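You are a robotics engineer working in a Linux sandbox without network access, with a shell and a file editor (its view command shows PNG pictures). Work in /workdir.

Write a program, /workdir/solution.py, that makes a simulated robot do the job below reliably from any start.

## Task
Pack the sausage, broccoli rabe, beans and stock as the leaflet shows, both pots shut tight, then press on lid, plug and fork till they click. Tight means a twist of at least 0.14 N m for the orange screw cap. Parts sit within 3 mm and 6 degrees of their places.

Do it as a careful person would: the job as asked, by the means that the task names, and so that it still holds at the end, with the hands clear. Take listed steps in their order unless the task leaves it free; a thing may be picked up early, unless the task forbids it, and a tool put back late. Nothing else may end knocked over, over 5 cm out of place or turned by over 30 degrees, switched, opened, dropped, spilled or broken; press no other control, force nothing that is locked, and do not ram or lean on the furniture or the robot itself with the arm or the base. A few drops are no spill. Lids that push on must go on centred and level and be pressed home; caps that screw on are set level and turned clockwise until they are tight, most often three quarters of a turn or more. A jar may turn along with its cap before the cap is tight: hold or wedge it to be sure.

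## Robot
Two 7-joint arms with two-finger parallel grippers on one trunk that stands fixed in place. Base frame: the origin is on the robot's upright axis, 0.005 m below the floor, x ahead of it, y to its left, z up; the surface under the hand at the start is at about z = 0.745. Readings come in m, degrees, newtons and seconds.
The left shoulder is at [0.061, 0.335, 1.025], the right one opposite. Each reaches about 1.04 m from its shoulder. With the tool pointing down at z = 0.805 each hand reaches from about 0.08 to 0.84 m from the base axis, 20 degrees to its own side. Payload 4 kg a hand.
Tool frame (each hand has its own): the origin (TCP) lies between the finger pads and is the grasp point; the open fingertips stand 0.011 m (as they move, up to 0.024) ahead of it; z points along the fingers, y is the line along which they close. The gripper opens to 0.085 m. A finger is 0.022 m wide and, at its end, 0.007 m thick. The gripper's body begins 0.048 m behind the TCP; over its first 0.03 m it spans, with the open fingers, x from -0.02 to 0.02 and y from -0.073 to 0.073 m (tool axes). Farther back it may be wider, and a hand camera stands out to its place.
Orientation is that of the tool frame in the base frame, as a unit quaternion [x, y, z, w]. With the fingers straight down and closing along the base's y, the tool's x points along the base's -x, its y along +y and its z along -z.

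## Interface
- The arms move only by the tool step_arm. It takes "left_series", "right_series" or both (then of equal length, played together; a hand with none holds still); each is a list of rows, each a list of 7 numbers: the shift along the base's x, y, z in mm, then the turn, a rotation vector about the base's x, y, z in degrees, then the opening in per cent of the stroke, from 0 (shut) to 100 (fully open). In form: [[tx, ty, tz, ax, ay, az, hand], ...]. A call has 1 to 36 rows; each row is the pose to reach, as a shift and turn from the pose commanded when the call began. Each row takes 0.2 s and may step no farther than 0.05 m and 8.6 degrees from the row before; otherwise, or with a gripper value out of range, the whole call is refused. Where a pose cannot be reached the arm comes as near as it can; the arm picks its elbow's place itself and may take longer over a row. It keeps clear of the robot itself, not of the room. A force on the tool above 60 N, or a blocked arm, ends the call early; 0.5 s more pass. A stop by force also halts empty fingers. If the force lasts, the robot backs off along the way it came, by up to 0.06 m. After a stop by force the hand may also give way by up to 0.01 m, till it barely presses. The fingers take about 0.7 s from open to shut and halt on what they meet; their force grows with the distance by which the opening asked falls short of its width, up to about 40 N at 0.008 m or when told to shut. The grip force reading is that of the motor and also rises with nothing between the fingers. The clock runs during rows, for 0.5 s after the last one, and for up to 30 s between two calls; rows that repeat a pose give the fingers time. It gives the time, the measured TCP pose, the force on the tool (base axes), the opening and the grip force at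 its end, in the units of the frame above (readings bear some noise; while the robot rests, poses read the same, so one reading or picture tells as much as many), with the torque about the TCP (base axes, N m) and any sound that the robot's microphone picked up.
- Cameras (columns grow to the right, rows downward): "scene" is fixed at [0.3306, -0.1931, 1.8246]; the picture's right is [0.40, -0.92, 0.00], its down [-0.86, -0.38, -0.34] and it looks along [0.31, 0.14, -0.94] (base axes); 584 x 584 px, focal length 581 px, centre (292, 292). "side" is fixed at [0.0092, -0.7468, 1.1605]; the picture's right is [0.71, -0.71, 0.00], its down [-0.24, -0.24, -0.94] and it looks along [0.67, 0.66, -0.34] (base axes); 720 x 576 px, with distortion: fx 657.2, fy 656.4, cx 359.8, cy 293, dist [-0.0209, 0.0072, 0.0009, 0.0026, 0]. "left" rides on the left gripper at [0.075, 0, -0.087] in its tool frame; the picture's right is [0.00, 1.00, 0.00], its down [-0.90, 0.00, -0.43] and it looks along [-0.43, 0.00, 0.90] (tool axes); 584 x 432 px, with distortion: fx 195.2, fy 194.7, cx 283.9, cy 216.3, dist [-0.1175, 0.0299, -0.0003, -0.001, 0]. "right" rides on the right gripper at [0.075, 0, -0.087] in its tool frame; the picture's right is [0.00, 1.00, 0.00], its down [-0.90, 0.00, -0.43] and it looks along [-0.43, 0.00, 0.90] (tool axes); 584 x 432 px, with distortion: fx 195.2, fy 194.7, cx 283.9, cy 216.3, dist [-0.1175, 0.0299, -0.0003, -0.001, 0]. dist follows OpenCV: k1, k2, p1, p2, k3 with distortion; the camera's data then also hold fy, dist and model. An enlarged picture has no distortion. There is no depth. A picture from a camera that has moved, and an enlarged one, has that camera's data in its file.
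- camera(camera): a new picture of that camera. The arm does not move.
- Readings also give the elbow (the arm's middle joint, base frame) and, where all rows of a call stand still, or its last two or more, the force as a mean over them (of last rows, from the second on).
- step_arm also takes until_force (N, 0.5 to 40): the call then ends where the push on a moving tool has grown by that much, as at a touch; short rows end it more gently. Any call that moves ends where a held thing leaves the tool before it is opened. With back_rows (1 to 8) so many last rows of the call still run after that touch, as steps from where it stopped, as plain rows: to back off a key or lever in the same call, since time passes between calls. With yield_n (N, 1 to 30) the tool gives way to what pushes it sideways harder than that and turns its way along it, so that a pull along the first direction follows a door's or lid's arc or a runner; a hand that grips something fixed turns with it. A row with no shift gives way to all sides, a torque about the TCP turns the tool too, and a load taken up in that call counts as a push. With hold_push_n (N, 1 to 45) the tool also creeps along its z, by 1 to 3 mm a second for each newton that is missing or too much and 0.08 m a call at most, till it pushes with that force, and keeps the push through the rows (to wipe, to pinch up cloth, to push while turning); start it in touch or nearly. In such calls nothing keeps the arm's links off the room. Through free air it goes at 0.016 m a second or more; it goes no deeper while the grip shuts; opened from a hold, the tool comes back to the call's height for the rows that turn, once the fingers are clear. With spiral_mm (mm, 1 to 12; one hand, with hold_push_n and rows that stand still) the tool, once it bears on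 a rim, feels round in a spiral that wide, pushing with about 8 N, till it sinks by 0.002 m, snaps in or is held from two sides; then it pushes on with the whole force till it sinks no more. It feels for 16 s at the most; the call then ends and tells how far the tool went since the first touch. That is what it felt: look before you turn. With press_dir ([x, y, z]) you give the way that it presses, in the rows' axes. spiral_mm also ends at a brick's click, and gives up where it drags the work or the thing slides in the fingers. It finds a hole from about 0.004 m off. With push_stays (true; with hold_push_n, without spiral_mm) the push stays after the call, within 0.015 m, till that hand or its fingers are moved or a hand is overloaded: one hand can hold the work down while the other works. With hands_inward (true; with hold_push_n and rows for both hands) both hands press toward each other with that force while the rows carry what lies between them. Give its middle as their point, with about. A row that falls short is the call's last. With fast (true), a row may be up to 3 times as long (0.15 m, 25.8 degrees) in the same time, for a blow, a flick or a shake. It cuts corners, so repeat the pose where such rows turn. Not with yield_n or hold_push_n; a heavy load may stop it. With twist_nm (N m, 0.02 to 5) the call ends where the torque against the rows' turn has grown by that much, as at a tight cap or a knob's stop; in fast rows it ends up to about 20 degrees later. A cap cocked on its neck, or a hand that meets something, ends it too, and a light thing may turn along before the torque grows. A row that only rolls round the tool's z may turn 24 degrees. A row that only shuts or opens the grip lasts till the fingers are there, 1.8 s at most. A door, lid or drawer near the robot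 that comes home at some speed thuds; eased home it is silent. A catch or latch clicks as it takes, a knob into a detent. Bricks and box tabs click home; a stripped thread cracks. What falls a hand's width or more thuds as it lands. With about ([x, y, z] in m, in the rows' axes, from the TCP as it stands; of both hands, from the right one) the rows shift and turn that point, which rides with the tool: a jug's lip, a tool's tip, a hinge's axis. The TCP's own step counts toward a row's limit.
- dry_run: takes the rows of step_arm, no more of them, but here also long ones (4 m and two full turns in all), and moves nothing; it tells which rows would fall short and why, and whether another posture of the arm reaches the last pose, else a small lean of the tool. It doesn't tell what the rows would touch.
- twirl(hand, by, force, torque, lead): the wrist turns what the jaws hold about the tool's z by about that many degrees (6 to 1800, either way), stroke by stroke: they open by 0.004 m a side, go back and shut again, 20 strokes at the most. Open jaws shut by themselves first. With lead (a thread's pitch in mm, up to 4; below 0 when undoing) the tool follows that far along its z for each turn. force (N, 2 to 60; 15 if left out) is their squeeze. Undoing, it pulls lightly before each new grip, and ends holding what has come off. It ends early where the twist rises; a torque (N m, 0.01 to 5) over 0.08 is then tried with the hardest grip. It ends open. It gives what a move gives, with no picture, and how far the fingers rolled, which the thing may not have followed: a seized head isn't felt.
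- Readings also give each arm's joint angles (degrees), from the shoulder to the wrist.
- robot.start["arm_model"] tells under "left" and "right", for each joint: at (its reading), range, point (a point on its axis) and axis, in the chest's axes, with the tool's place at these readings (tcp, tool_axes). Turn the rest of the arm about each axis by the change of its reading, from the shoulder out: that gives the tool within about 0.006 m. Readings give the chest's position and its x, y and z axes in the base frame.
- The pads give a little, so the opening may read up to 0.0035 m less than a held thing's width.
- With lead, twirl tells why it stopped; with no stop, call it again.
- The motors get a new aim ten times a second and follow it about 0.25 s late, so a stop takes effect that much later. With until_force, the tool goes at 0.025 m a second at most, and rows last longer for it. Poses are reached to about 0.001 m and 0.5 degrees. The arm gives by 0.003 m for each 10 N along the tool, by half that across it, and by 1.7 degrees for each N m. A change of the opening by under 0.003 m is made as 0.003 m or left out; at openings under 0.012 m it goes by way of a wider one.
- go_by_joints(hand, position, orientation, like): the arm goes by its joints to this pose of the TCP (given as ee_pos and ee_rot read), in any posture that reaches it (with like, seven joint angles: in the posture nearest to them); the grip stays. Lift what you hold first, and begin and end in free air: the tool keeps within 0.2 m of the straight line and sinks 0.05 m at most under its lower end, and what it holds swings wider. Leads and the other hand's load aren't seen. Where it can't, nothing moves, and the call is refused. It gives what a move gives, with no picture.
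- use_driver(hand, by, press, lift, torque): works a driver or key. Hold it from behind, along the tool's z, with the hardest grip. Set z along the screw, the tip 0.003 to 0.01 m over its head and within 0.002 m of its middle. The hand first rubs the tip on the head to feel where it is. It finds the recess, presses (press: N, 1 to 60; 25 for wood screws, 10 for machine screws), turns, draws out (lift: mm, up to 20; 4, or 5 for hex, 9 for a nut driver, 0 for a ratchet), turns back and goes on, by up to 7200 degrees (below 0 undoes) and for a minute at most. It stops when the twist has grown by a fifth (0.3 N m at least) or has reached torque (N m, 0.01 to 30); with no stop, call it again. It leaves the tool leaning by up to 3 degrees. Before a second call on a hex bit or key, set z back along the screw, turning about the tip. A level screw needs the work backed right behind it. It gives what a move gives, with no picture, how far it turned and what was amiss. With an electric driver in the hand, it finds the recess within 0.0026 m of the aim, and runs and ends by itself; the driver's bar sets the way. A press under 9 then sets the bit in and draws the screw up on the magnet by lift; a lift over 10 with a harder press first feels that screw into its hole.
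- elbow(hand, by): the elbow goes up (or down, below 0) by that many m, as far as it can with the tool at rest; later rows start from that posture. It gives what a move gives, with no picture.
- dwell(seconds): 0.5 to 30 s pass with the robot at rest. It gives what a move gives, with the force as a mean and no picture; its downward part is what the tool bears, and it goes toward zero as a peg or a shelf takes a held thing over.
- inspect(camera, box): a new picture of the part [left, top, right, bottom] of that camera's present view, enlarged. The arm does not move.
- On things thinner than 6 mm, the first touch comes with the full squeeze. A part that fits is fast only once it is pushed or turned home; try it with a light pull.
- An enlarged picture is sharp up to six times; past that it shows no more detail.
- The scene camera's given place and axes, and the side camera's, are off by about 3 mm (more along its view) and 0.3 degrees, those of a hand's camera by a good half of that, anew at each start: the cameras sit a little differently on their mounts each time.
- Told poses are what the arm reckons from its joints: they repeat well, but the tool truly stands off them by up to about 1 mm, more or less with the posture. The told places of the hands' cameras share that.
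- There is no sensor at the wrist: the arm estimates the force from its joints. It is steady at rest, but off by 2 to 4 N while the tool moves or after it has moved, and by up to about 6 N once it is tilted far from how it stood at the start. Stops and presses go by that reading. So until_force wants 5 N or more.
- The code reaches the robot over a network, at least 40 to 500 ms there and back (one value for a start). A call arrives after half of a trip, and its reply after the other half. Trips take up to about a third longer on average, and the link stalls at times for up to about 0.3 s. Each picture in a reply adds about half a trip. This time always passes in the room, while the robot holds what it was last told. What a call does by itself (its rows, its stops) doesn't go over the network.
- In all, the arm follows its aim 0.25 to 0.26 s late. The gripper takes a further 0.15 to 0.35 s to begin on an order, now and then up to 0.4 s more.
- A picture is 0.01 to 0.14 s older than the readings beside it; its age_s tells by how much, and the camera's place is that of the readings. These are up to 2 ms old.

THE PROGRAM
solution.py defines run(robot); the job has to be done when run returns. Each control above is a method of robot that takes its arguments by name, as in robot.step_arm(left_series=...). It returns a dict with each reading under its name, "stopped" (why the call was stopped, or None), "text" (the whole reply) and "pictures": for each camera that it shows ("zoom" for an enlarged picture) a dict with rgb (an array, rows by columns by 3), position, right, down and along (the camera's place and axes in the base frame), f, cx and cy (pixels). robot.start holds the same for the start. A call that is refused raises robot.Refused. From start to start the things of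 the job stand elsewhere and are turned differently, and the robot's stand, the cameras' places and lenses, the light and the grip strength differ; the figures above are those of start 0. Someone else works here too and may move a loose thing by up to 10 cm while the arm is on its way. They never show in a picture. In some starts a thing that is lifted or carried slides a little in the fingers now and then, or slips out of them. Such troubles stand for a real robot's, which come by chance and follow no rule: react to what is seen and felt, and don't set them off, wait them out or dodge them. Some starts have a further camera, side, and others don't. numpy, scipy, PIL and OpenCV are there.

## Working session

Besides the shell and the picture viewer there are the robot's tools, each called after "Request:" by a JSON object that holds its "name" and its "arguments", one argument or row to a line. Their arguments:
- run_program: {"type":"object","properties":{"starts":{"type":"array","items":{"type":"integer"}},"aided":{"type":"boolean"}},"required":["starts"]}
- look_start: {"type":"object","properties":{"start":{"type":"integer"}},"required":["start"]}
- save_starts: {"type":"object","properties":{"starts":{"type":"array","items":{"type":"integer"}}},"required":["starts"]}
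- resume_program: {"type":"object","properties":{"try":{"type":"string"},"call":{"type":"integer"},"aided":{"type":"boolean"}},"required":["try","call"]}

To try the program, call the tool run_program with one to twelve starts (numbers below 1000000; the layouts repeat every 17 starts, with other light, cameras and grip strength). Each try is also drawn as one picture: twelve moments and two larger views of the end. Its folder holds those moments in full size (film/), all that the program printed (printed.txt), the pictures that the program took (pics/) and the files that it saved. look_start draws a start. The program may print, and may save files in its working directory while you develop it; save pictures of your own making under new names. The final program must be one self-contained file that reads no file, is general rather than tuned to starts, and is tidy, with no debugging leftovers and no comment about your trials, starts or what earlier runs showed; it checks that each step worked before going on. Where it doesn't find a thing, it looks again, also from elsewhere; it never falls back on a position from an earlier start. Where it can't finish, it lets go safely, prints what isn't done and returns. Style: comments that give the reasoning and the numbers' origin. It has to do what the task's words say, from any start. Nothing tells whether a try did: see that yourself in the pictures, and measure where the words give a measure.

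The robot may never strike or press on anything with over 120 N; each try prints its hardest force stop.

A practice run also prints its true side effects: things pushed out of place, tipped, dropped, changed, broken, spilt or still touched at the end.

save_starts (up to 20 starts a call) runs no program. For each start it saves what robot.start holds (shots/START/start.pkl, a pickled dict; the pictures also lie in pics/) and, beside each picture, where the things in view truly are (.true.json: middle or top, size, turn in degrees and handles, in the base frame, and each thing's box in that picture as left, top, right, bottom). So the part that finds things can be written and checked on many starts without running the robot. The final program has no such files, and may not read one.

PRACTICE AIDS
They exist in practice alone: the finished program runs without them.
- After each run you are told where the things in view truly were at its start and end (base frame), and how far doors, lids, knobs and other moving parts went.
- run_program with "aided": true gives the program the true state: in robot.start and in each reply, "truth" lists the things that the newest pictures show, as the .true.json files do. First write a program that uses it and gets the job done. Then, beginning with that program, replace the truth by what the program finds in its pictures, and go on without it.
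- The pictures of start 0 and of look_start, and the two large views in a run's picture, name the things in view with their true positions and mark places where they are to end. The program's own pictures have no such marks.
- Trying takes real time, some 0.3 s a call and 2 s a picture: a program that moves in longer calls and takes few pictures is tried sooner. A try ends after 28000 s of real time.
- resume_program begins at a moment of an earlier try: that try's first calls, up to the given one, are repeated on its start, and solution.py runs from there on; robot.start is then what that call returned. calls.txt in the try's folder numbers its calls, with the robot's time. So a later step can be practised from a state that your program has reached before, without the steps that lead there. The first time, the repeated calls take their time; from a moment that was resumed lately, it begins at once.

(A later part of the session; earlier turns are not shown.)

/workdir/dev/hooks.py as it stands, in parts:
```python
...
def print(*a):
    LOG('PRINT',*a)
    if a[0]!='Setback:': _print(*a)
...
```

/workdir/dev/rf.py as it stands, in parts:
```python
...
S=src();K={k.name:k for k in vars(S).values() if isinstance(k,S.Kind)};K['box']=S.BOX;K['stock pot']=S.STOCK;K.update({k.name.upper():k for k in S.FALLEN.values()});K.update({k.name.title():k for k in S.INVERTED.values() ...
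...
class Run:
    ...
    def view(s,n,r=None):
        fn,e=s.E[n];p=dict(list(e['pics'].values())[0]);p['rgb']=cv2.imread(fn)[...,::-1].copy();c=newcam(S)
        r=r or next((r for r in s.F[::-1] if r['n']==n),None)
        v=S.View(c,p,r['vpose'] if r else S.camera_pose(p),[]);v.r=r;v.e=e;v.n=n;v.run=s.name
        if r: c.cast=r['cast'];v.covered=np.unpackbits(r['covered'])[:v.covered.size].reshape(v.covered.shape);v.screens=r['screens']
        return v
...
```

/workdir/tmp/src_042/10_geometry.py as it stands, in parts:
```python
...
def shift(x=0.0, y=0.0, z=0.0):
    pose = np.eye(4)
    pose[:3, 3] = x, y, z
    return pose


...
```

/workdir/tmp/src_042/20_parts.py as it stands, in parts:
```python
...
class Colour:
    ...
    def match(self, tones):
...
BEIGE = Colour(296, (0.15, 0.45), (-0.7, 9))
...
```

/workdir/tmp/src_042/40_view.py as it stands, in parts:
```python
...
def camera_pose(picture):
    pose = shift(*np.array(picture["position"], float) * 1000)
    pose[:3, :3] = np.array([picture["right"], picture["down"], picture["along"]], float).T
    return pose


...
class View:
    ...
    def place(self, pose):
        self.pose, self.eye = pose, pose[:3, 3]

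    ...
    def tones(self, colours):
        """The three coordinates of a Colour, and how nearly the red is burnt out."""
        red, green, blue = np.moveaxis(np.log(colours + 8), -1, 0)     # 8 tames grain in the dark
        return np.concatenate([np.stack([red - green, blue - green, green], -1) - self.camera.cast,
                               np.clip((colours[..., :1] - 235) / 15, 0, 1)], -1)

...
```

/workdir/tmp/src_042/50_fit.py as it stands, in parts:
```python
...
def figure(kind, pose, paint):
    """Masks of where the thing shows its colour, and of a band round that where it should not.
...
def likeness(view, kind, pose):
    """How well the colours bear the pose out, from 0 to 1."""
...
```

```bash
cd /workdir/dev; cat lg.sh; cat rf.py; cat show.py; cat tr.py; ls -d ../*/048* 2>/dev/null | head; ./lg.sh 048_start5088 0 300 1 | cut -c1-200 | head -150
```

```text
#!/bin/bash
# lg.sh RUN [from [to [fit]]]
awk -v a=${2:-0} -v b=${3:-99999} '$1>=a && $1<=b || $1!~/^[0-9]+$/' /workdir/runs/$1/log.txt | grep -v "survey\|elbow \[\|let_go\|fill$\|seat$\|line_up\|choose cpu\|recover$\|fit plug.*99/" | { [ -n "$4" ] && cat || grep -v "^ *[0-9]* *fit "; } | sed 's/, / /g; s/ yaw -\?0 / /; s/-\?\b0\.0\b/0/g; s/  */ /g' | cut -c1-140
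"""recorded views of the runs"""
import sys;sys.path.insert(0,'/workdir/dev')
from data import *
S=src();K={k.name:k for k in vars(S).values() if isinstance(k,S.Kind)};K['box']=S.BOX;K['stock pot']=S.STOCK;K.update({k.name.upper():k for k in S.FALLEN.values()});K.update({k.name.title():k for k in S.INVERTED.values()})
np.set_printoptions(precision=1,suppress=True,linewidth=170)
def pk(fn):
    f=open(fn,'rb');F=[]
    try:
        while True:F.append(pickle.load(f))
    except EOFError:return F
class Run:
    def __init__(s,d):
        s.d=d=d if '/' in d else '/workdir/runs/'+d;s.name=os.path.basename(d)
        files=sorted((f for f in glob.glob(d+'/pics/*.png') if not os.path.basename(f).startswith('000_')),key=lambda f:int(os.path.basename(f).split('_')[0]))
        s.L=load(d);s.E=dict((e['n'],(fn,e)) for fn,e in zip(files,[e for e in s.L if e['pics']]));s.F=pk(d+'/fits.pkl')
    def view(s,n,r=None):
        fn,e=s.E[n];p=dict(list(e['pics'].values())[0]);p['rgb']=cv2.imread(fn)[...,::-1].copy();c=newcam(S)
        r=r or next((r for r in s.F[::-1] if r['n']==n),None)
        v=S.View(c,p,r['vpose'] if r else S.camera_pose(p),[]);v.r=r;v.e=e;v.n=n;v.run=s.name
        if r: c.cast=r['cast'];v.covered=np.unpackbits(r['covered'])[:v.covered.size].reshape(v.covered.shape);v.screens=r['screens']
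        return v
    def bench(s,t):
        import types
        r=[r for r in pk(s.d+'/bench.pkl') if r['t']<=t+1][-1];b=S.Bench();b.level=r['level'];b.things=[S.Thing(K[n],P) for n,P in r['things']];b.packed=[S.PLACES[i] for i in r['packed']];b.overview=s.view(r['n'],r)
        rb=types.SimpleNamespace(start=pickle.load(open('/workdir/shots/0/start.pkl','rb')));arms=[S.Arm(rb,x) for x in('left','right')]
        for a,P in zip(arms,r['aims']):a.aim=P
        return b,arms
def truth(v,kind,pose):
    T=[t for t in v.e['truth'] or [] if NAMES.get(t['name']) and getattr(S,NAMES[t['name']]).name==kind.name]
    return min(T,key=lambda t:S.norm(np.array(t['centre'])*1000-pose[:3,3])) if T else None
def err(t,pose): return S.apply(pose,[0,0,t['size'][2]*500])-np.array(t['centre'])*1000
def views(name,tags,pat='0[12]*'):
    for d in sorted(glob.glob('/workdir/runs/'+pat)):
        if not os.path.exists(d+'/fits.pkl'): continue
        R=Run(d)
        for n in sorted({r['n'] for r in R.F if r['kind']==name and r['tag'] in tags}):
            if n in R.E:
                v=R.view(n,[r for r in R.F if r['n']==n and r['kind']==name][-1]);v.t=truth(v,K[name],v.r['pose'])
                if v.t and S.norm(err(v.t,v.r['pose']))<25: yield v
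def mont(ims,w=3,h=300,fn='/tmp/s.png'):
    ims=[cv2.resize(np.uint8(i),(h*i.shape[1]//i.shape[0],h),interpolation=cv2.INTER_AREA) for i in ims];W=max(i.shape[1] for i in ims);ims=[np.pad(i,((0,0),(0,W-i.shape[1]),(0,0))) for i in ims]
    while len(ims)%w: ims.append(ims[0]*0)
    cv2.imwrite(fn,np.vstack([np.hstack(ims[i:i+w]) for i in range(0,len(ims),w)])[...,::-1])
from rf import *
ims=[]
for a in sys.argv[1:]:
    if 'start' in a: R=Run(a);continue
    n=int(a.strip('r'));n=max(k for k in R.E if k<=n);v=R.view(n);r=v.r
    im=draw(S,v,S.DIVIDED_BOX if r['kind']=='box' and r['screens'] else K[r['kind']],r['pose']) if r and 'r' not in a and r['kind'] in K else v.picture['rgb'].copy()
    if r: im[cv2.morphologyEx(v.covered,cv2.MORPH_GRADIENT,np.ones((3,3),np.uint8))>0]=(255,0,255)
    cv2.putText(im,str(n),(5,20),0,.7,(255,255,0),2);ims.append(im)
mont(ims,2 if len(ims) in(2,4) else min(3,len(ims)),400 if len(ims)<3 else 300)
"""tr.py RUN t0 t1 names: true poses whenever they change, and the hand in drags"""
from rf import *
R=Run(sys.argv[1]);t0,t1=map(float,sys.argv[2:4]);last={}
for e in R.L:
    t=e['reading']['time_s']
    if not t0<=t<=t1: continue
    if e['tag'] in sys.argv[4:] and e['name']=='step_arm':
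        s='left' if 'left_series' in e['args'] else 'right';r=e['reading'];print('%4.0f   hand'%t,np.array(r[s+'_ee_pos'])*1000,np.array(r[s+'_wrist_force']),'gap %.1f'%(r[s+'_finger_gap']*1000),'F',r[s+'_gripper_force'],'stop' if 'stopped' in e['text'] else '')
    for x in e['truth'] or []:
        if any(a in x['name'] for a in sys.argv[4:]):
            c=np.r_[np.array(x['centre'])*1000,x['tilt']];L=last.setdefault(x['name'],[])
            if all(S.norm(c-o)>1.6 for o in L[-3:]): L.append(c);print('%4.0f #%d'%(t,e['n']),x['name'],c,x['yaw'])
../runs/048_start341
../runs/048_start342
../runs/048_start5037
../runs/048_start5070
../runs/048_start5074
../runs/048_start5088
../runs/048_start5092
 24 fit rate box #8 like 0.94 sup 0.44 score 0.88 err [-0.1 3.3 8.0] tilt 0/0
 24 calibrate
 34 fit pads #13 1 span 8 sup 0.82 d [1.5 -1.0 -3.3 0 0 0] 
 34 fit box #12 1 span 4 sup 0.82 d [-1.9 0.6 -0.1 0 0 0.1] err [-2.0 3.8 7.9] tilt 0/0
 34 fit box #12 1 span 16 sup 0.98 d [1.1 -3.6 -7.7 0 0.1 0.1] err [1.1 -0.3 0.3] tilt 0/0
 34 fit pads #13 1 span 8 sup 0.83 d [0 -0.1 -0.2 0 0 0] 
 34 fit box #12 1 span 4 sup 0.98 d [0.1 0.1 0.2 0 0 0] err [1.2 -0.2 0.5] tilt 0/0
 34 fit pads #13 1 span 8 sup 0.83 d [0 0 0 0 0 0] 
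 34 fit box #12 1 span 4 sup 0.98 d [0 0 0 0 0 0] err [1.3 -0.2 0.5] tilt 0/0
 34 fit box #12 1 span 4 sup 0.98 d [0 0 0 0 0 0] err [1.3 -0.2 0.5] tilt 0/0
 34 fit box #12 1 span 4 sup 0.98 d [0 0 0 0 0 0] err [1.3 -0.2 0.5] yaw -180 tilt 0/0
 34 calibrate
 55 fit pads #22 1 span 8 sup 0.81 d [-0.4 -1.5 -3.9 0 0 0] 
 55 fit box #21 1 span 4 sup 0.97 d [-0.1 0.4 0.1 -0.1 0 0] err [1.2 0.2 0.6] tilt 0/0
 55 fit pads #22 1 span 8 sup 0.79 d [0.1 0 0 0 0 0] 
 55 fit box #21 1 span 4 sup 0.98 d [0 0.1 0 0 0 0] err [1.2 0.3 0.6] tilt 0/0
 55 fit pads #22 1 span 8 sup 0.79 d [0 0 0 0 0 0] 
 55 fit box #21 1 span 4 sup 0.98 d [0 0.1 0 0 0 0] err [1.2 0.4 0.6] tilt 0/0
 55 fit box #21 1 span 4 sup 0.98 d [0 0.1 0 0 0 0] err [1.2 0.4 0.6] tilt 0/0
 55 fit box #21 1 span 4 sup 0.98 d [0 0.1 0 0 0 0] err [1.2 0.4 0.6] yaw -180 tilt 0/0
 66 fit box #26 1 span 4 sup 0.92 d [1.8 2.1 -1.0 0 0 -0.1] err [3.0 2.5 -0.5] tilt 0/0
 66 fit rate box #28 like 0.98 sup 0.93 score 1.39 err [1.2 0.6 0.4] tilt 0/0
 66 fit rate leaflet #27 like 0.82 sup 0.96 score 1.2 
 66 fit rate box lid #29 like 0.89 sup 0.77 score 1.14 err [2.4 0.6 0.4] yaw -1 tilt 0/0
 66 fit rate rack #30 like 0.84 sup 0.72 score 1.02 
 66 fit rate board #31 like 0.89 sup 0.92 score 1.27 
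 66 fit rate green lid #32 like 0.94 sup 0.99 score 1.4 err [0.4 1.5 0] tilt 0/0
 66 fit rate GREEN LID #33 like 0.52 sup 0.13 score 0.33 err [2.2 -0.9 21.0] tilt 90/0
 66 fit rate orange cap #34 like 0.93 sup 0.66 score 1.08 err [0.2 1.9 -0.1] tilt 0/0
 66 fit rate ORANGE CAP #35 like 0.53 sup 0.22 score 0.38 err [-1.8 0.3 13.5] tilt 90/0
 66 fit rate plug #36 like 0.95 sup 1.0 score 1.42 err [2.1 0.9 0.5] tilt 0/0
 66 fit rate PLUG #37 like 0.91 sup 0.91 score 1.28 err [2.0 2.0 -1.6] tilt 99/0
 66 fit rate broccoli rabe #38 like 0.94 sup 1.0 score 1.41 err [-0.1 1.4 0.5] tilt 0/0
 66 fit rate BROCCOLI RABE #39 like 0.78 sup 0.72 score 0.95 err [0 2.0 5.5] tilt 90/0
 66 fit rate broccoli rabe #40 like 0.97 sup 1.0 score 1.46 err [0.3 1.5 0.5] tilt 0/0
 66 fit rate BROCCOLI RABE #41 like 0.82 sup 0.74 score 1.02 err [1.0 -1.7 5.5] tilt 90/0
 66 fit rate broccoli rabe #42 like 0.95 sup 1.0 score 1.42 err [0 2.5 0.5] tilt 0/0
 66 fit rate BROCCOLI RABE #43 like 0.76 sup 0.65 score 0.88 err [1.3 3.2 5.5] tilt 90/0
 66 fit rate sausage #44 like 0.75 sup 0.85 score 1.0 err [-0.1 2.7 -6.0] yaw -4 tilt 0/14
 66 fit rate sausage #45 like 0.69 sup 0.97 score 1.01 err [2.7 2.5 -12.0] tilt 0/0
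 66 fit rate sausage #46 like 0.68 sup 0.95 score 0.98 err [2.6 4.1 -12.0] tilt 0/0
 66 fit rate stock pot #47 like 0.99 sup 1.0 score 1.48 err [0.1 2.7 0.5] tilt 0/0
 66 fit rate STOCK POT #48 like 0.76 sup 0.26 score 0.58 err [-2.1 8.3 -0.9] tilt 91/0
 66 fit rate stock pot #49 like 0.29 sup 0.21 score 0.21 
 66 fit rate bean pot #50 like 0.76 sup 0.55 score 0.8 err [1.2 1.3 0.5] tilt 0/0
 66 fit rate BEAN POT #51 like 0.59 sup 0.38 score 0.52 err [-3.3 0 7.9] tilt 88/0
 66 fit rate fork #52 like 0.86 sup 0.94 score 1.24 err [2.4 1.5 0.1] tilt 0/0
 66 fit rate FORK #53 like 0.72 sup 0.44 score 0.68 err [3.0 -0.7 3.5] yaw 3 tilt 90/0
 66 fit rate wooden ring #54 like 0.8 sup 0.93 score 1.15 
 66 pick ===== divider left cost 3.04 [-25.6 573.0 787.9 0 0 -70.9] [-17.6 682.2 786.9 0 0 25.7]
 108 fit divider #59 1 span 8 sup 0.97 d [-0.7 -2.0 -0.1 0 0 0.1] err [0 -0.7 0.5] tilt 0/0
 115 lower -> True [0.1 0 -0.3 0.1 0.1 -0.3] F [0 -0.1 2.5] gap 32.5
 115 fit divider #63 1 span 4 sup 0.99 d [0 0.2 -0.3 0 0 0] err [0 -0.4 0.2] tilt 0/0
 115 fit divider #63 2 span 4 sup 0.98 d [0 0.1 -0.1 0 0 0] err [0 -0.5 0.3] tilt 0/0
 117 lower -> True [0.1 -0.3 -0.3 0.1 0.1 -0.3] F [1.2 1.0 3.3] gap 32.5
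 119 pick -> gap 3.9 F 38.2 cost 3.05 [-25.8 573.2 787.7 0 0 -70.6] drop 0
 121 #67 step_arm ['stopped in row 6 (left hand): the held thing left the tool']
 121 PRINT Setback: the left arm was stopped: stopped in row 6 (left hand): the held thing left the tool; the commanded pose is now the meas
 122 fit divider #69 1 span 8 sup 0.21 d [0 0 -0.1 0 0 0] err [25.7 -6.0 64.7] yaw 5 tilt 0/67
 122 fit divider #69 1 span 16 sup 0.2 d [0 0 -1.2 0.6 0 0] err [25.7 -6.2 63.6] yaw 5 tilt 1/67
 125 peek
 129 fit rate divider #72 like 0.41 sup 0.47 score 0.4 err [19.7 2.9 -2.5] tilt 0/67
 129 fit rate DIVIDER #72 like 0.78 sup 0.66 score 0.91 err [-0.4 8.8 -23.5] tilt 90/67
 139 fit rate box #77 like 0.98 sup 0.93 score 1.4 err [1.2 0.6 0.3] tilt 0/0
 139 examine DIVIDER [556.6 96.8 732.5]
 149 fit rate rack #83 like 0.19 sup 0.62 score 0.21 
 149 fit divider #82 1 span 8 sup 0.09 d [0 0.1 0 0 0 0.1] err [-0.4 8.9 -2.5] tilt 0/67
 149 fit divider #82 2 span 16 sup 0.58 d [15.6 -11.4 -24.7 0 6.3 -0.3] err [17.8 -2.5 -27.3] tilt 6/67
 149 fit divider #82 2 span 16 sup 0.35 d [16.8 1.3 -12.2 1.7 3.6 -4.5] err [18.4 9.4 -14.6] yaw -3 tilt 24/67
 149 fit divider #82 2 span 16 sup 0.6 d [16.2 -19.7 -27.5 -23.5 7.1 1.0] err [18.6 -1.7 -27.9] tilt 5/67
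 149 fit divider #82 2 span 16 sup 0.37 d [10.0 4.6 -11.1 14.4 6.4 -12.5] err [14.8 8.3 -10.3] yaw -5 tilt 38/67
 149 fit divider #82 2 span 16 sup 0.27 d [10.0 10.2 -13.0 5.0 0.4 19.8] err [16.0 18.3 -17.1] yaw 20 tilt 55/67
 149 fit divider #82 1 span 8 sup 0.84 d [1.1 -3.3 0 0 0 -0.4] err [-2.4 0.5 -4.5] tilt 0/6
 149 fit divider #82 2 span 16 sup 0.94 d [1.7 -0.8 5.2 -0.2 -1.4 0] err [-1.3 -0.3 0.7] tilt 1/6
 149 fit divider #82 2 span 16 sup 0.88 d [0.8 3.7 -5.3 9.5 -1.6 2.1] err [-2.5 0.6 -8.5] yaw 1 tilt 15/6
 149 fit divider #82 2 span 16 sup 0.99 d [1.3 -10.5 2.9 -24.8 0.5 -0.5] err [-1.0 -0.3 0.6] tilt 2/6
 149 fit divider #82 2 span 16 sup 0.47 d [0 1.3 -2.5 4.4 2.4 4.0] err [-2.9 0.6 -5.7] yaw 6 tilt 46/6
 149 fit divider #82 2 span 16 sup 0.38 d [1.9 2.0 -7.9 -0.5 3.2 3.3] err [1.3 2.5 -12.2] yaw -1 tilt 49/6
 149 fit divider #82 1 span 8 sup 0.74 d [1.8 0.3 0 0 0 -0.4] err [0.6 8.9 13.5] tilt 0/6
 149 fit divider #82 2 span 16 sup 0.98 d [-1.3 -9.2 -12.8 -0.1 -1.5 0.1] err [-1.3 -0.3 0.7] tilt 2/6
 149 fit divider #82 2 span 16 sup 0.99 d [0.1 0.5 -15.1 24.7 -4.7 0.5] err [-1.1 -0.3 0.6] tilt 2/6
 149 fit divider #82 2 span 16 sup 0.61 d [0.2 -13.2 0.4 -14.6 0.3 -1.6] err [0.7 1.3 15.7] yaw -2 tilt 11/6
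 149 fit divider #82 2 span 16 sup 0.51 d [-1.6 5.9 -1.7 9.2 3.6 1.6] err [-0.4 12.2 14.2] yaw 5 tilt 41/6
 149 fit divider #82 2 span 16 sup 0.29 d [-0.5 -1.2 3.4 -2.4 5.1 1.7] err [1.9 8.3 17.7] yaw -4 tilt 47/6
 149 fit divider #82 1 span 8 sup 0.12 d [0.9 6.5 -0.1 0 0 0.1] err [-6.5 29.9 33.4] tilt 0/67
 149 fit divider #82 2 span 16 sup 0.47 d [-15.2 -8.9 2.7 1.2 4.0 -0.5] err [2.9 22.5 34.1] tilt 4/6
 149 fit divider #82 2 span 16 sup 0.15 d [0.3 3.6 1.3 -6.1 -3.4 13.3] err [-9.9 35.5 33.5] yaw 12 tilt 31/67
 149 fit divider #82 2 span 16 sup 0.25 d [-13.6 2.4 -3.3 -5.8 4.0 1.2] err [4.6 36.5 29.0] tilt 19/6
 149 fit divider #82 2 span 16 sup 0.25 d [1.5 -2.6 -4.7 -9.4 0.8 7.9] err [-7.4 29.6 25.6] yaw 9 tilt 59/67
 149 fit divider #82 2 span 16 sup 0.28 d [7.8 1.3 -0.2 -2.6 0.8 15.6] err [6.2 32.1 34.0] yaw 15 tilt 47/67
 149 fit divider #82 1 span 8 sup 0.39 d [0.6 1.7 0 0 0 -0.3] err [17.2 46.7 53.5] tilt 0/67
 149 fit divider #82 2 span 16 sup 0.2 d [-0.1 -0.1 0.4 0.4 0 0] err [17.1 46.4 53.9] tilt 0/67
 149 fit divider #82 2 span 16 sup 0.24 d [-2.1 -2.2 0.4 -8.7 1.9 -4.3] err [16.7 47.4 52.1] yaw -4 tilt 34/67
 149 fit divider #82 2 span 16 sup 0.26 d [0.5 6.1 -5.4 6.0 -0.8 3.4] err [18.1 50.7 46.9] yaw 3 tilt 31/67
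 149 fit divider #82 2 span 16 sup 0.23 d [2.3 4.5 -7.7 12.5 -4.6 -1.8] err [18.6 47.6 49.4] yaw -5 tilt 37/67
 149 fit divider #82 2 span 16 sup 0.3 d [-0.8 13.5 -6.8 13.0 -2.6 8.0] err [18.5 57.2 42.3] yaw 12 tilt 63/67
 149 fit DIVIDER #82 1 span 8 sup 0.57 d [2.2 -7.1 0 0 0 -0.1] err [1.8 1.7 -23.5] tilt 90/67
 149 fit DIVIDER #82 2 span 16 sup 0.98 d [-1.4 -2.1 23.6 3.0 22.6 0.2] err [1.1 -0.5 -0.1] tilt 113/67
 149 fit DIVIDER #82 2 span 16 sup 0.98 d [-1.3 -1.3 23.4 27.5 19.6 -4.8] err [1.2 -0.5 -0.1] tilt 113/67
 149 fit DIVIDER #82 2 span 16 sup 0.68 d [-0.9 -1.8 10.5 -0.2 2.6 0] err [0.9 -0.1 -13.0] tilt 68/67
 149 fit DIVIDER #82 2 span 16 sup 0.3 d [2.4 1.0 -0.8 -6.8 0.9 4.6] err [4.2 3.0 -24.2] yaw 4 tilt 90/67
 149 fit DIVIDER #82 2 span 16 sup 0.98 d [-0.5 -2.2 23.4 0.3 -2.0 0.1] err [1.2 -0.5 -0.1] tilt 113/67
 149 fit DIVIDER #82 2 span 16 sup 0.28 d [-0.5 -6.4 -2.8 0.7 -2.8 -3.7] err [1.4 -4.7 -26.3] yaw -7 tilt 87/67
 149 fit DIVIDER #82 2 span 16 sup 0.61 d [2.7 -2.2 3.7 0.5 7.1 0] err [4.6 -0.5 -19.6] tilt 47/67
 149 fit DIVIDER #82 2 span 16 sup 0.33 d [3.8 4.9 -4.3 -9.2 1.1 12.9] err [5.9 6.9 -27.5] yaw 12 tilt 91/67
 149 fit DIVIDER #82 2 span 16 sup 0.98 d [0.2 -2.3 22.8 -2.4 -26.8 0] err [1.2 -0.5 -0.1] tilt 113/67
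 149 fit DIVIDER #82 1 span 8 sup 0.57 d [-2.8 2.3 0 0 0 -0.3] err [1.8 1.7 -23.5] tilt 90/67
 149 fit DIVIDER #82 2 span 16 sup 0.98 d [-1.4 -2.1 23.6 3.0 22.6 0.2] err [1.1 -0.5 -0.1] tilt 113/67
 149 fit DIVIDER #82 2 span 16 sup 0.98 d [-1.3 -1.2 23.4 27.5 19.6 -4.8] err [1.2 -0.5 -0.1] tilt 113/67
 149 fit DIVIDER #82 2 span 16 sup 0.69 d [-1.5 -1.7 12.4 0.1 7.4 -0.1] err [0.5 0 -11.0] tilt 72/67
 149 fit DIVIDER #82 2 span 16 sup 0.3 d [2.3 0.8 -0.9 -7.5 0 4.1] err [4.2 2.7 -24.3] yaw 4 tilt 89/67
 149 fit DIVIDER #82 2 span 16 sup 0.98 d [-0.5 -2.2 23.4 0.3 -2.0 0.1] err [1.2 -0.5 -0.1] tilt 113/67
 149 fit DIVIDER #82 2 span 16 sup 0.28 d [-0.6 -6.0 -2.4 0.8 -1.5 -5.1] err [1.3 -4.4 -25.9] yaw -7 tilt 89/67
 149 fit DIVIDER #82 2 span 16 sup 0.6 d [2.7 -2.1 3.8 0.4 7.1 0] err [4.6 -0.4 -19.5] tilt 47/67
 149 fit DIVIDER #82 2 span 16 sup 0.31 d [3.8 5.4 -4.3 -8.9 0.9 12.8] err [5.9 7.3 -27.6] yaw 12 tilt 91/67
 149 fit DIVIDER #82 2 span 16 sup 0.99 d [0.2 -2.2 22.8 -2.4 -26.7 0] err [1.2 -0.5 -0.1] tilt 113/67
 149 fit DIVIDER #82 1 span 8 sup 0.8 d [-7.2 3.2 0 0 0 -0.3] err [-0.2 0.1 -5.5] tilt 90/67
 149 fit DIVIDER #82 2 span 16 sup 0.98 d [0.5 -0.6 5.6 3.0 22.6 0.2] err [1.1 -0.5 -0.1] tilt 113/67
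 149 fit DIVIDER #82 2 span 16 sup 0.54 d [-1.4 1.6 5.5 20.5 0.8 -2.1] err [-1.6 1.0 0.2] yaw -1 tilt 93/67
 149 fit DIVIDER #82 2 span 16 sup 0.65 d [-1.6 0.5 0.4 -0.8 15.8 -0.9] err [-1.2 0.6 -5.0] yaw -1 tilt 81/67
 149 fit DIVIDER #82 2 span 16 sup 0.53 d [-2.0 -2.0 6.4 -19.9 6.8 2.4] err [-1.9 -1.2 1.1] yaw 1 tilt 95/67
 149 fit DIVIDER #82 2 span 16 sup 0.99 d [1.4 -0.7 5.4 0.3 -2.0 0.1] err [1.2 -0.5 -0.1] tilt 113/67
 149 fit DIVIDER #82 2 span 16 sup 0.32 d [1.2 3.4 -10.5 5.1 -0.6 -6.0] err [1.2 3.4 -15.9] yaw -6 tilt 90/67
 149 fit DIVIDER #82 2 span 16 sup 0.65 d [2.9 -0.4 -12.3 1.4 14.0 0] err [3.1 -0.3 -17.5] tilt 54/67
 149 fit DIVIDER #82 2 span 16 sup 0.27 d [-2.9 -4.3 -0.1 -12.4 -1.1 -0.7] err [-3.1 -3.9 -5.3] yaw 1 tilt 87/67
 149 fit DIVIDER #82 2 span 16 sup 0.98 d [2.1 -0.7 4.8 -2.4 -26.7 0] err [1.2 -0.5 -0.1] tilt 113/67
 149 fit DIVIDER #82 1 span 8 sup 0.69 d [1.2 -1.9 -1.2 0 0 -0.2] err [-1.4 4.6 11.3] tilt 90/67
 149 fit DIVIDER #82 2 span 16 sup 0.6 d [-1.2 -4.5 -7.8 0 2.2 -0.1] err [-2.6 0.1 3.5] tilt 92/67
 149 fit DIVIDER #82 2 span 16 sup 0.52 d [-0.8 -0.5 -2.9 17.7 12.7 -6.7] err [-1.7 3.5 8.5] yaw -2 tilt 105/67
 149 fit DIVIDER #82 2 span 16 sup 0.58 d [-1.9 -4.9 -8.3 0.9 11.0 -0.1] err [-3.0 -0.3 3.2] tilt 76/67
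 149 fit DIVIDER #82 2 span 16 sup 0.53 d [-1.8 -7.0 -1.5 -15.1 16.9 6.6] err [-2.6 -1.9 9.9] yaw 2 tilt 106/67
 149 fit DIVIDER #82 2 span 16 sup 0.62 d [-0.4 -4.8 -7.7 -2.5 -20.2 -0.1] err [-2.5 -0.1 3.8] tilt 95/67
 149 fit DIVIDER #82 2 span 16 sup 0.4 d [0.2 11.1 -8.1 19.0 -1.1 -2.6] err [-1.2 15.2 3.6] yaw -2 tilt 91/67
 149 fit DIVIDER #82 2 span 16 sup 0.28 d [2.1 -2.9 -6.7 -5.6 -0.3 -1.3] err [0.6 1.9 4.6] yaw -2 tilt 39/67
 149 fit DIVIDER #82 2 span 16 sup 0.32 d [-2.6 -15.1 -5.8 -21.3 -1.9 -2.3] err [-4.1 -9.9 6.0] yaw 1 tilt 86/67
 149 fit DIVIDER #82 2 span 16 sup 0.98 d [3.4 -5.2 -12.0 -2.4 -26.8 -0.1] err [1.2 -0.5 -0.1] tilt 113/67
 149 fit DIVIDER #82 1 span 8 sup 0.39 d [-1.0 -2.7 -1.0 0 0 -0.1] err [-3.6 3.9 31.5] tilt 90/67
 149 fit DIVIDER #82 2 span 16 sup 0.58 d [0.9 -3.1 -27.7 0 3.3 -0.3] err [-2.5 0.7 3.8] tilt 93/67
 149 fit DIVIDER #82 2 span 16 sup 0.51 d [0.4 -1.7 -13.7 14.4 10.4 -4.9] err [-2.8 1.7 17.9] yaw -1 tilt 102/67
 149 fit DIVIDER #82 2 span 16 sup 0.45 d [-1.0 -4.2 -24.2 7.1 23.2 2.0] err [-3.8 -0.6 7.5] yaw 1 tilt 89/67
 149 fit DIVIDER #82 2 span 16 sup 0.46 d [-0.3 -6.0 -11.5 -11.2 3.8 1.2] err [-3.7 -1.8 20.1] tilt 93/67
 149 fit DIVIDER #82 2 span 16 sup 0.46 d [0.9 -4.1 -20.6 5.9 -11.7 0.8] err [-3.1 -0.4 11.0] yaw 1 tilt 104/67
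 149 fit DIVIDER #82 2 span 16 sup 0.46 d [0.6 2.5 -9.1 30.7 -0.7 -3.1] err [-2.9 5.4 23.0] yaw -1 tilt 93/67
 149 fit DIVIDER #82 2 span 16 sup 0.26 d [1.3 -4.5 -10.2 0.8 -6.1 0.1] err [-2.4 -0.7 21.2] tilt 34/67
 149 fit DIVIDER #82 2 span 16 sup 0.35 d [0.2 -3.0 -9.2 -26.2 -3.0 -3.3] err [-3.5 1.6 22.9] yaw 1 tilt 84/67
 149 fit DIVIDER #82 2 span 16 sup 0.99 d [5.5 -4.4 -32.2 -2.4 -26.8 -0.2] err [1.2 -0.5 -0.1] tilt 113/67
 149 examine -> divider z 5.05 err [-1.1 -0.3 0.6] tilt 2/6
 149 examine divider [537.0 86.9 737.6]
 158 fit rate rack #88 like 0.09 sup 0.47 score 0.08 
 158 fit divider #87 1 span 8 sup 0.92 d [-1.6 -1.3 0 0 0 0.2] err [1.4 -0.5 0.6] tilt 0/6
```

```bash
cd /workdir/dev; ./lg.sh 048_start5088 150 800 | cut -c1-130 | grep -v "lower -> True" | head -110
```

```text
 158 examine -> DIVIDER z 24.3 err [0.5 -0.4 0.7] tilt 111/67
 158 pick ===== divider left cost 16.45 [-27.4 531.0 797.9 0.8 -1.8 -69.0] [-17.6 682.2 796.9 0 0 25.7]
 183 pick -> gap 3.9 F 38.3 cost 17.03 [-27.4 530.9 797.3 0.6 -1.9 -68.8] drop 0
 196 lower -> False [0 0.4 3.2 -0.1 0.3 -0.2] F [-1.0 0.5 0.8] gap 3.9
 200 check -> 0.1 [-0.3 0.1 0 0 0 -0.1]
 200 pick ===== DIVIDER right cost 8.11 [34.9 595.7 773.0 0.4 -0.3 49.0] [47.9 571.4 903.2 23.1 -25.6 -47.9]
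 241 pick -> gap 45.9 F 42.4 cost 9.27 [44.0 697.3 765.7 -0.1 0.1 -140.4] drop 146.32
 241 hand_over
 285 PRINT Setback: the other hand missed the divider
 286 set_down
 316 pick ===== DIVIDER right cost 9.3 [44.0 697.3 774.9 -0.4 0.4 -140.3] [46.8 577.0 900.3 30.8 -32.7 -46.8]
 350 pick -> gap 45.9 F 42.8 cost 7.45 [36.0 601.8 766.8 -1.1 -2.1 47.6] drop 146.32
 350 hand_over
 396 #193 step_arm ['stopped in row 8 (left hand): the held thing left the tool']
 396 lower -> False [-0.1 0.2 28.9 -0.1 0 0] F [-1.3 0.9 2.2] gap 0
 396 PRINT Setback: the divider does not go into its place
 399 peek
 413 examine divider [714.9 56.3 732.5]
 424 examine -> divider z 3.33 err [1.7 3.1 -0.4] tilt 8/0
 424 pick ===== divider left cost 5.82 [-22.7 715.0 787.2 11.9 -4.1 30.0] [-22.7 711.8 788.3 5.1 -8.6 30.7]
 442 pick -> gap 4.8 F 39.8 cost 6.67 [-22.7 713.4 787.7 11.8 -3.8 30.1] drop 0
 454 PRINT Setback: the box is not where it was seen
 456 set_down
 467 lower -> False [-0.2 0 19.0 -0.1 -0.1 0] F [0.5 2.9 -1.7] gap 3.9
 482 pick ===== divider left cost 3.76 [-25.6 572.8 805.9 -0.1 -0.1 -70.9] [-22.3 674.7 786.8 0 0 -76.1]
 504 pick -> gap 3.9 F 38.9 cost 3.78 [-25.6 576.8 806.2 0 -0.2 -71.0] drop 0
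 506 #256 step_arm ['stopped in row 10 (left hand): the held thing left the tool']
 506 PRINT Setback: the left arm was stopped: stopped in row 10 (left hand): the held thing left the tool; the commanded pose is n
 510 peek
 525 examine divider [767.9 44.4 732.6]
 538 examine -> divider z 21.59 err [0 -0.1 9.6] yaw 1 tilt 12/4
 538 pick ===== divider right cost 13.43 [30.5 754.5 805.3 36.1 -17.6 47.9] [28.9 781.5 787.6 36.0 -27.0 53.2]
 570 pick -> gap 4.5 F 39.0 cost 14.64 [30.6 753.4 805.6 36.3 -17.4 48.3] drop 0
 591 PRINT Setback: the box is not where it was seen
 593 set_down
 598 lower -> False [-0.1 -0.5 40.5 0.2 -0.1 -0.1] F [-0.5 0 2.1] gap 3.9
 615 pick ===== divider left cost 4.17 [-5.4 691.3 829.2 1.2 -10.0 5.7] [-13.9 713.9 788.6 2.2 -9.8 12.5]
 625 pick -> REPLAN
 625 examine divider [751.2 257.9 777.3]
 632 examine -> divider z 17.04 err [0.5 -3.0 -0.6] yaw 1 tilt 6/5
 632 pick ===== divider left cost 5.05 [-11.3 708.5 801.3 -3.7 -7.0 8.4] [-14.4 715.7 789.0 2.1 -9.8 12.1]
 652 pick -> gap 5.3 F 39.6 cost 6.44 [-11.3 708.3 801.9 -3.8 -6.6 7.9] drop 0
 660 lower -> False [0.2 -0.1 16.0 0.1 0.3 -0.2] F [-0.5 2.0 1.2] gap 3.9
 664 check -> 2.48 [6.4 -3.8 0.1 0.2 0 -0.4]
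 664 pick ===== divider left cost 4.73 [-14.7 713.0 789.3 2.4 -9.9 13.4] [-14.1 715.4 789.3 2.3 -9.7 13.2]
 668 pick -> REPLAN
 668 examine divider [751.6 149.5 737.4]
 675 examine -> DIVIDER z 18.51 err [-0.1 0.4 3.0] yaw -1 tilt 97/93
 675 pick ===== DIVIDER left cost 17.77 [-17.1 679.9 773.5 -0.1 0.2 15.8] [-24.7 456.9 899.2 -44.1 -20.3 24.7]
 695 lower -> False [0.4 -0.2 4.9 0.2 -0.6 0.1] F [0.2 2.6 3.0] gap 51.2
 706 PRINT Setback: the jaws missed the divider
 716 examine DIVIDER [754.8 129.7 751.9]
 731 examine -> DIVIDER z 18.08 err [-0.4 -0.5 2.6] yaw -2 tilt 97/93
 731 pick ===== DIVIDER left cost 21.05 [-17.5 680.9 772.6 0.1 -0.3 15.3] [-24.7 456.9 899.1 -44.2 -20.3 24.7]
 749 lower -> False [0.5 0.3 5.5 0 0 -0.2] F [0.8 2.4 4.0] gap 51.2
 760 PRINT Setback: the jaws missed the divider
 770 examine DIVIDER [754.9 123.9 751.5]
 784 examine -> DIVIDER z 17.38 err [0 0.1 1.9] yaw -2 tilt 98/93
 799 PRINT Not done (the divider is stuck): divider sausage sausage sausage broccoli rabe broccoli rabe broccoli rabe bean pot sto
 799 PRINT JUDGE 16 div divid[-0.6 -0.5 2.0] y0 t3 sau bro sau bro sau bro bea sto gre ora box plu for
 799 cpu 71.63
```

```bash
cd /workdir/dev; OMP_NUM_THREADS=1 python tr.py 048_start5088 0 800 "supper box" "lunch" "box" | grep -v "lid" | head -30
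```

```text
   5 #1 supper box [711. 108. 760.   0.] -82.0
 441 #218 supper box [712. 109. 765.   2.] -82.0
 444 #220 supper box [712. 108. 817.   4.] -82.0
 447 #223 supper box [713. 108. 928.   4.] -82.0
 451 #226 supper box [738. 165. 817.   4.] -82.0
 454 #229 supper box [738. 165. 927.   4.] -82.0
 462 #234 supper box [630.  77. 816.   4.] 173.0
 467 #236 supper box [629.  77. 776.   2.] 174.0
 468 #237 supper box [630.  77. 773.   6.] 174.0
 503 #254 supper box [633.  76. 775.   2.] 173.0
 506 #256 supper box [691.  67. 769.   4.] 172.0
 574 #287 supper box [733.  68. 786.  11.] 171.0
 577 #290 supper box [733.  68. 896.  11.] 171.0
 583 #292 supper box [754.  97. 790.  10.] 88.0
 584 #293 supper box [756.  98. 786.  11.] 84.0
 591 #297 supper box [757.  98. 896.  11.] 84.0
 596 #302 supper box [755. 204. 767.   3.] 89.0
 651 #333 supper box [755. 202. 768.   2.] 89.0
 655 #335 supper box [755. 198. 767.   3.] 90.0
```

```bash
cd /workdir/dev; ./lg.sh 048_start5070 380 600 | cut -c1-130 | grep -v "lower -> True" | head -60;  OMP_NUM_THREADS=1 python tr.py 048_start5070 380 600 brocc | head -40
```

```text
 407 pick -> gap 36.5 F 10.0 cost 2.19 [-31.4 668.7 774.4 0 0 1.3] drop 0
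 428 check -> 1.19 [-1.9 -3.0 -0.2 0 0 -0.1]
 428 drag
 444 examine broccoli rabe [653.8 336.4 739.9]
 453 examine -> broccoli rabe z 4.14 err [1.1 0.1 1.5] tilt 0/0
 453 pick ===== broccoli rabe left cost 16.26 [-24.5 890.0 779.4 -2.3 -44.9 -2.9] [2.9 643.7 786.5 -44.2 -8.2 -79.5]
 476 pick -> gap 36.0 F 9.1 cost 16.46 [-24.4 887.3 786.7 -4.1 -44.8 -5.2] drop 7.0
 498 check -> 0.56 [1.0 -1.4 -0.1 0 0 0.3]
 498 pick ===== broccoli rabe left cost 23.75 [-21.4 934.6 775.4 2.9 -44.9 3.8] [3.1 687.3 788.9 -30.4 -34.0 -53.0]
 523 pick -> gap 36.0 F 7.1 cost 21.43 [-21.3 936.1 775.4 7.5 -44.4 9.6] drop 9.7
 528 #261 step_arm ['stopped in row 20 (left hand): the held thing left the tool']
 528 PRINT Setback: the left arm was stopped: stopped in row 20 (left hand): the held thing left the tool; the commanded pose is n
 532 peek
 546 examine BROCCOLI RABE [778.5 310.9 736.4]
 559 examine -> broccoli rabe z 29.37 err [0.7 0.5 1.8] tilt 0/14
 559 drag
 592 examine broccoli rabe [781.2 324.2 765.8]
 600 examine -> broccoli rabe z 28.37 err [0.7 0.4 0.8] tilt 0/14
 600 drag
 381 #188 broccoli rabe bundle [943. -13. 749.   0.] 117.0
 381 #188 broccoli rabe bundle [877. -43. 761.   0.] 26.0
 381 #188 broccoli rabe bundle [629. -17. 749.   0.] -84.0
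 412 #201 broccoli rabe bundle [652. 338. 818.   0.] -86.0
 412 #202 broccoli rabe bundle [943. -13. 749.   0.] 117.0
 412 #202 broccoli rabe bundle [877. -43. 761.   0.] 26.0
 416 #204 broccoli rabe bundle [657. 338. 822.   8.] -101.0
 423 #208 broccoli rabe bundle [656. 337. 761.   8.] -101.0
 424 #209 broccoli rabe bundle [943. -13. 749.   0.] 117.0
 424 #209 broccoli rabe bundle [877. -43. 761.   0.] 26.0
 426 #210 broccoli rabe bundle [655. 336. 753.   0.] -99.0
 442 #219 broccoli rabe bundle [652. 337. 753.   0.] -99.0
 444 #220 broccoli rabe bundle [943. -13. 749.   0.] 117.0
 444 #220 broccoli rabe bundle [877. -43. 761.   0.] 26.0
 482 #237 broccoli rabe bundle [709. 347. 819.   1.] -21.0
 482 #237 broccoli rabe bundle [652. 337. 753.   0.] -99.0
 483 #238 broccoli rabe bundle [943. -13. 749.   0.] 117.0
 483 #238 broccoli rabe bundle [705. 352. 819.   1.] -22.0
 489 #242 broccoli rabe bundle [705. 350. 818.   1.] -22.0
 489 #242 broccoli rabe bundle [652. 337. 753.   0.] -99.0
 493 #243 broccoli rabe bundle [943. -13. 749.   0.] 117.0
 493 #243 broccoli rabe bundle [705. 351. 762.   1.] -22.0
 496 #245 broccoli rabe bundle [706. 352. 753.   0.] -23.0
 496 #245 broccoli rabe bundle [652. 337. 753.   0.] -99.0
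 498 #246 broccoli rabe bundle [943. -13. 749.   0.] 117.0
 528 #261 broccoli rabe bundle [773. 310. 778.  14.] 71.0
 528 #261 broccoli rabe bundle [706. 352. 753.   0.] -23.0
 528 #261 broccoli rabe bundle [652. 337. 753.   0.] -99.0
```

```bash
cd /workdir/dev; ./lg.sh 048_start5037 640 700 1 | cut -c1-130 | grep -v "lower -> True" | awk 'NR<12 || /PRINT|examine/' | head -40
```

```text
 644 pick -> gap 34.8 F 19.0 cost 3.77 [8.7 489.5 799.7 -0.8 -10.0 -4.7] drop 0
 648 fit stock pot #351 1 span 8 sup 0.96 d [0.1 0.1 -2.4 0.1 -0.1 0] err [1.0 2.0 0.8] tilt 0/0
 648 fit box #352 1 span 4 sup 0.95 d [-2.1 1.2 -0.7 0 0 0.1] err [0.1 0.9 -0.2] tilt 0/0
 655 lower -> False [0.5 0.2 4.3 0.2 -0.2 -0.1] F [-1.0 -1.3 1.6] gap 34.8
 659 fit box #358 1 span 4 sup 0.95 d [0 -0.2 0.2 0 0 0] err [0.1 0.8 0] tilt 0/0
 659 fit stock pot #359 1 span 8 sup 0.95 d [0.7 -0.2 -0.1 0 0 0.1] err [-0.1 0.7 -0.1] tilt 0/0
 659 check -> 0.24 [0.3 0.7 -0.1 0 0 0.1]
 659 pick ===== bean pot left cost 5.81 [-26.1 437.4 789.4 -1.7 -19.9 -4.8] [-23.0 763.5 789.7 -9.6 -17.5 -28.8]
 678 fit bean pot #366 1 span 8 sup 0.4 d [-0.6 -0.1 -16.1 -1.8 -0.2 -3.8] err [0.9 1.5 -12.4] tilt 2/0
 678 fit bean pot #366 1 span 16 sup 0.31 d [2.1 0 -18.7 1.3 0.3 -1.8] err [3.8 0.6 -14.9] tilt 1/0
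 678 fit bean pot #366 1 span 4 sup 0.88 d [-1.7 0.1 -2.3 0 0 -0.1] err [1.3 -0.1 1.4] tilt 0/0
 678 examine bean pot [456.3 133.9 741.7]
 684 PRINT Setback: the bean pot is not where it was seen
 699 examine bean pot [456.6 135.0 741.7]
```

```bash
cd /workdir/dev; OMP_NUM_THREADS=1 python show.py 048_start5037 366 366r 370r 372r; ./lg.sh 048_start5070 555 840 | cut -c1-130 | head -30;  OMP_NUM_THREADS=1 python tr.py 048_start5070 555 640 drag | head -40
```

```text
 559 examine -> broccoli rabe z 29.37 err [0.7 0.5 1.8] tilt 0/14
 559 drag
 587 lower -> True [0 -0.1 -0.2 -0.1 0.2 -0.2] F [-1.0 -0.8 1.7] gap 0
 592 examine broccoli rabe [781.2 324.2 765.8]
 600 examine -> broccoli rabe z 28.37 err [0.7 0.4 0.8] tilt 0/14
 600 drag
 630 lower -> True [0.3 -0.3 0.8 0.2 -0.2 0.2] F [-2.1 -1.1 1.9] gap 0
 636 examine broccoli rabe [780.4 324.1 764.8]
 644 examine -> broccoli rabe z 28.86 err [1.7 0.6 2.3] tilt 0/14
 644 drag
 673 lower -> True [0.3 -0.2 1.0 0.1 0 0] F [0 0.2 3.6] gap 0
 678 examine broccoli rabe [765.8 323.8 765.3]
 686 examine -> broccoli rabe z 29.15 err [1.0 0.5 2.5] tilt 0/14
 686 drag
 716 lower -> True [0.1 0 1.3 -0.1 -0.1 0] F [-0.8 -1.4 3.9] gap 0
 721 examine broccoli rabe [779.3 323.7 765.5]
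 729 examine -> broccoli rabe z 29.0 err [1.2 0.7 2.4] tilt 0/14
 729 drag
 759 lower -> True [0.4 0.4 1.4 -0.2 -0.2 -0.1] F [0 -0.4 3.6] gap 0
 764 examine broccoli rabe [779.9 324.3 765.4]
 772 examine -> broccoli rabe z 28.76 err [0.6 1.0 2.1] tilt 0/14
 772 drag
 801 lower -> True [0.3 0.3 1.4 -0.1 -0.3 -0.1] F [-1.5 -0.9 3.0] gap 0
 806 examine broccoli rabe [780.2 323.9 765.1]
 814 examine -> broccoli rabe z 28.65 err [0.8 0.9 2.0] tilt 0/14
 838 PRINT Not done (the broccoli rabe is stuck): broccoli rabe bean pot stock pot green lid orange cap box lid plug fork
 838 PRINT JUDGE 16 bro sausa[-2.6 -0.7 0.5] y0 t90 bea sto gre ora box plu for
 838 cpu 171.73
 579   hand [768.2 310.6 877.8] [-1.4  0.8  0. ] gap 85.2 F 0.0 
 581   hand [768.3 310.6 878.2] [-1.9  0.3  0.4] gap 0.0 F 26.8 
 582   hand [768.3 310.6 878.2] [-1.8  0.3  0.3] gap 0.0 F 26.3 
 587   hand [773.7 310.4 817.8] [-1.  -0.8  1.7] gap 0.0 F 26.9 
 589   hand [772.7 310.4 816.7] [-0.8 -0.2  3.8] gap 0.0 F 26.2 
 590   hand [780.2 324.1 816. ] [-0.9 -0.3  0.1] gap 0.0 F 26.6 
 592   hand [769.1 323.8 875.9] [-1.4 -0.1 -0.1] gap 0.0 F 26.2 
 622   hand [768.5 310.3 876.9] [-1.4 -1.4  1.1] gap 85.2 F 0.1 
 624   hand [768.5 310.4 877. ] [-1.4 -1.5  1. ] gap 0.0 F 29.6 
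 625   hand [768.5 310.4 877. ] [-1.3 -1.6  0.9] gap 0.0 F 29.7 
 630   hand [774.  310.1 816.8] [-2.1 -1.1  1.9] gap 0.0 F 29.7 
 632   hand [773.3 310.  816.1] [-0.3 -1.   3.8] gap 0.0 F 29.7 
 634   hand [780.  323.7 813.5] [-0.5 -2.1 -0.4] gap 0.0 F 30.0 
 636   hand [769.  323.6 874.2] [-0.9 -1.   1.4] gap 0.0 F 29.4 
```

View /tmp/s.png

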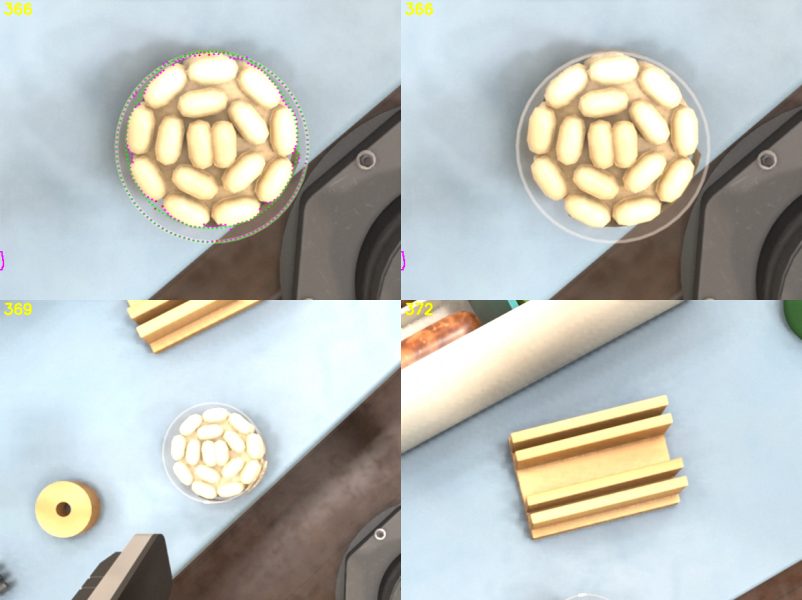

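```bash
cd /workdir/dev; cat > _t.py <<'E'
from rf import *
R=Run('048_start5037')
ims=[]
for n in (366,369,371):
    n=max(k for k in R.E if k<=n);v=R.view(n)
    if v.r is None: v=R.view(n,[r for r in R.F if r['n']>=n][0]); v.place(S.camera_pose(v.picture))
    t=[t for t in v.e['truth'] if 'bean' in t['name']][0]
    P=S.shift(*np.array(t['centre'])*1000)@S.shift(z=-18)
    ins,band=S.figure(S.BEANS,P,v.paint)
    c=v.rgb[ins];T=v.tones(c)
    print(n,'cast',v.camera.cast.round(2).tolist(),'like',S.likeness(v,S.BEANS,P))
    o=np.argsort(c[:,1])
    for q in (.1,.3,.5,.7,.9):
        i=o[int(q*len(o))-50:int(q*len(o))+50];print('  ',c[i].mean(0),np.round(T[i].mean(0),2).tolist(),S.BEIGE.match(T[i]).mean().round(2))
# box floor in same camera
for n in (358,359):
    v=R.view(n);c=v.rgb.reshape(-1,3);c=c[c[:,0]>245];print(n,len(c)/v.rgb[...,0].size,np.percentile(c,[20,50,80],axis=0))
E
OMP_NUM_THREADS=1 python _t.py
```

```text
366 cast [0.03, -0.03, 5.37] like 0.39845747
   [178.8 146.7 105.9] [0.16, -0.27, -0.33, 0.0] 0.97
   [229.8 197.4 149.9] [0.11, -0.23, -0.05, 0.11] 0.86
   [254.3 243.4 183.2] [0.01, -0.24, 0.15, 0.99] 0.09
   [254.5 254.4 224.9] [-0.03, -0.09, 0.2, 1.0] 0.0
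   [254.8 254.9 234. ] [-0.03, -0.05, 0.2, 1.0] 0.0
369 cast [0.03, -0.03, 5.37] like 0.20093903
   [227.1 203.5 166.4] [0.07, -0.16, -0.02, 0.06] 0.72
   [251.8 240.6 193.2] [0.01, -0.18, 0.14, 0.97] 0.37
   [254.3 253.9 243.3] [-0.03, -0.01, 0.2, 1.0] 0.0
   [254.7 254.6 247.5] [-0.03, 0.0, 0.2, 1.0] 0.0
   [254.9 254.9 246.2] [-0.03, -0.0, 0.2, 1.0] 0.0
371 cast [0.03, -0.03, 5.37] like 0.30729705
   [203.  172.2 131.5] [0.13, -0.23, -0.18, 0.0] 0.85
   [239.6 218.6 177.6] [0.06, -0.17, 0.05, 0.5] 0.75
   [254.1 249.9 206.3] [-0.01, -0.15, 0.18, 1.0] 0.02
   [254.6 254.5 245.3] [-0.03, -0.0, 0.2, 1.0] 0.0
   [254.9 254.9 248. ] [-0.03, 0.01, 0.2, 1.0] 0.0Traceback (most recent call last):
  File "/workdir/dev/_t.py", line 17, in <module>
    v=R.view(n);c=v.rgb.reshape(-1,3);c=c[c[:,0]>245];print(n,len(c)/v.rgb[...,0].size,np.percentile(c,[20,50,80],axis=0))
                                                                                       ~~~~~~~~~~~~~^^^^^^^^^^^^^^^^^^^^^
    return _quantile_unchecked(
        a, q, axis, out, overwrite_input, method, keepdims, weights)
    return _ureduce(a,
                    func=_quantile_ureduce_func,
    ...<5 lines>...
                    overwrite_input=overwrite_input,
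                    method=method)
    r = func(a, **kwargs)
    result = _quantile(arr,
                       quantiles=q,
    ...<2 lines>...
                       out=out,
                       weights=wgt)
    slices_having_nans = np.isnan(arr[-1, ...])
                                  ~~~^^^^^^^^^
IndexError: index -1 is out of bounds for axis 0 with size 0
```

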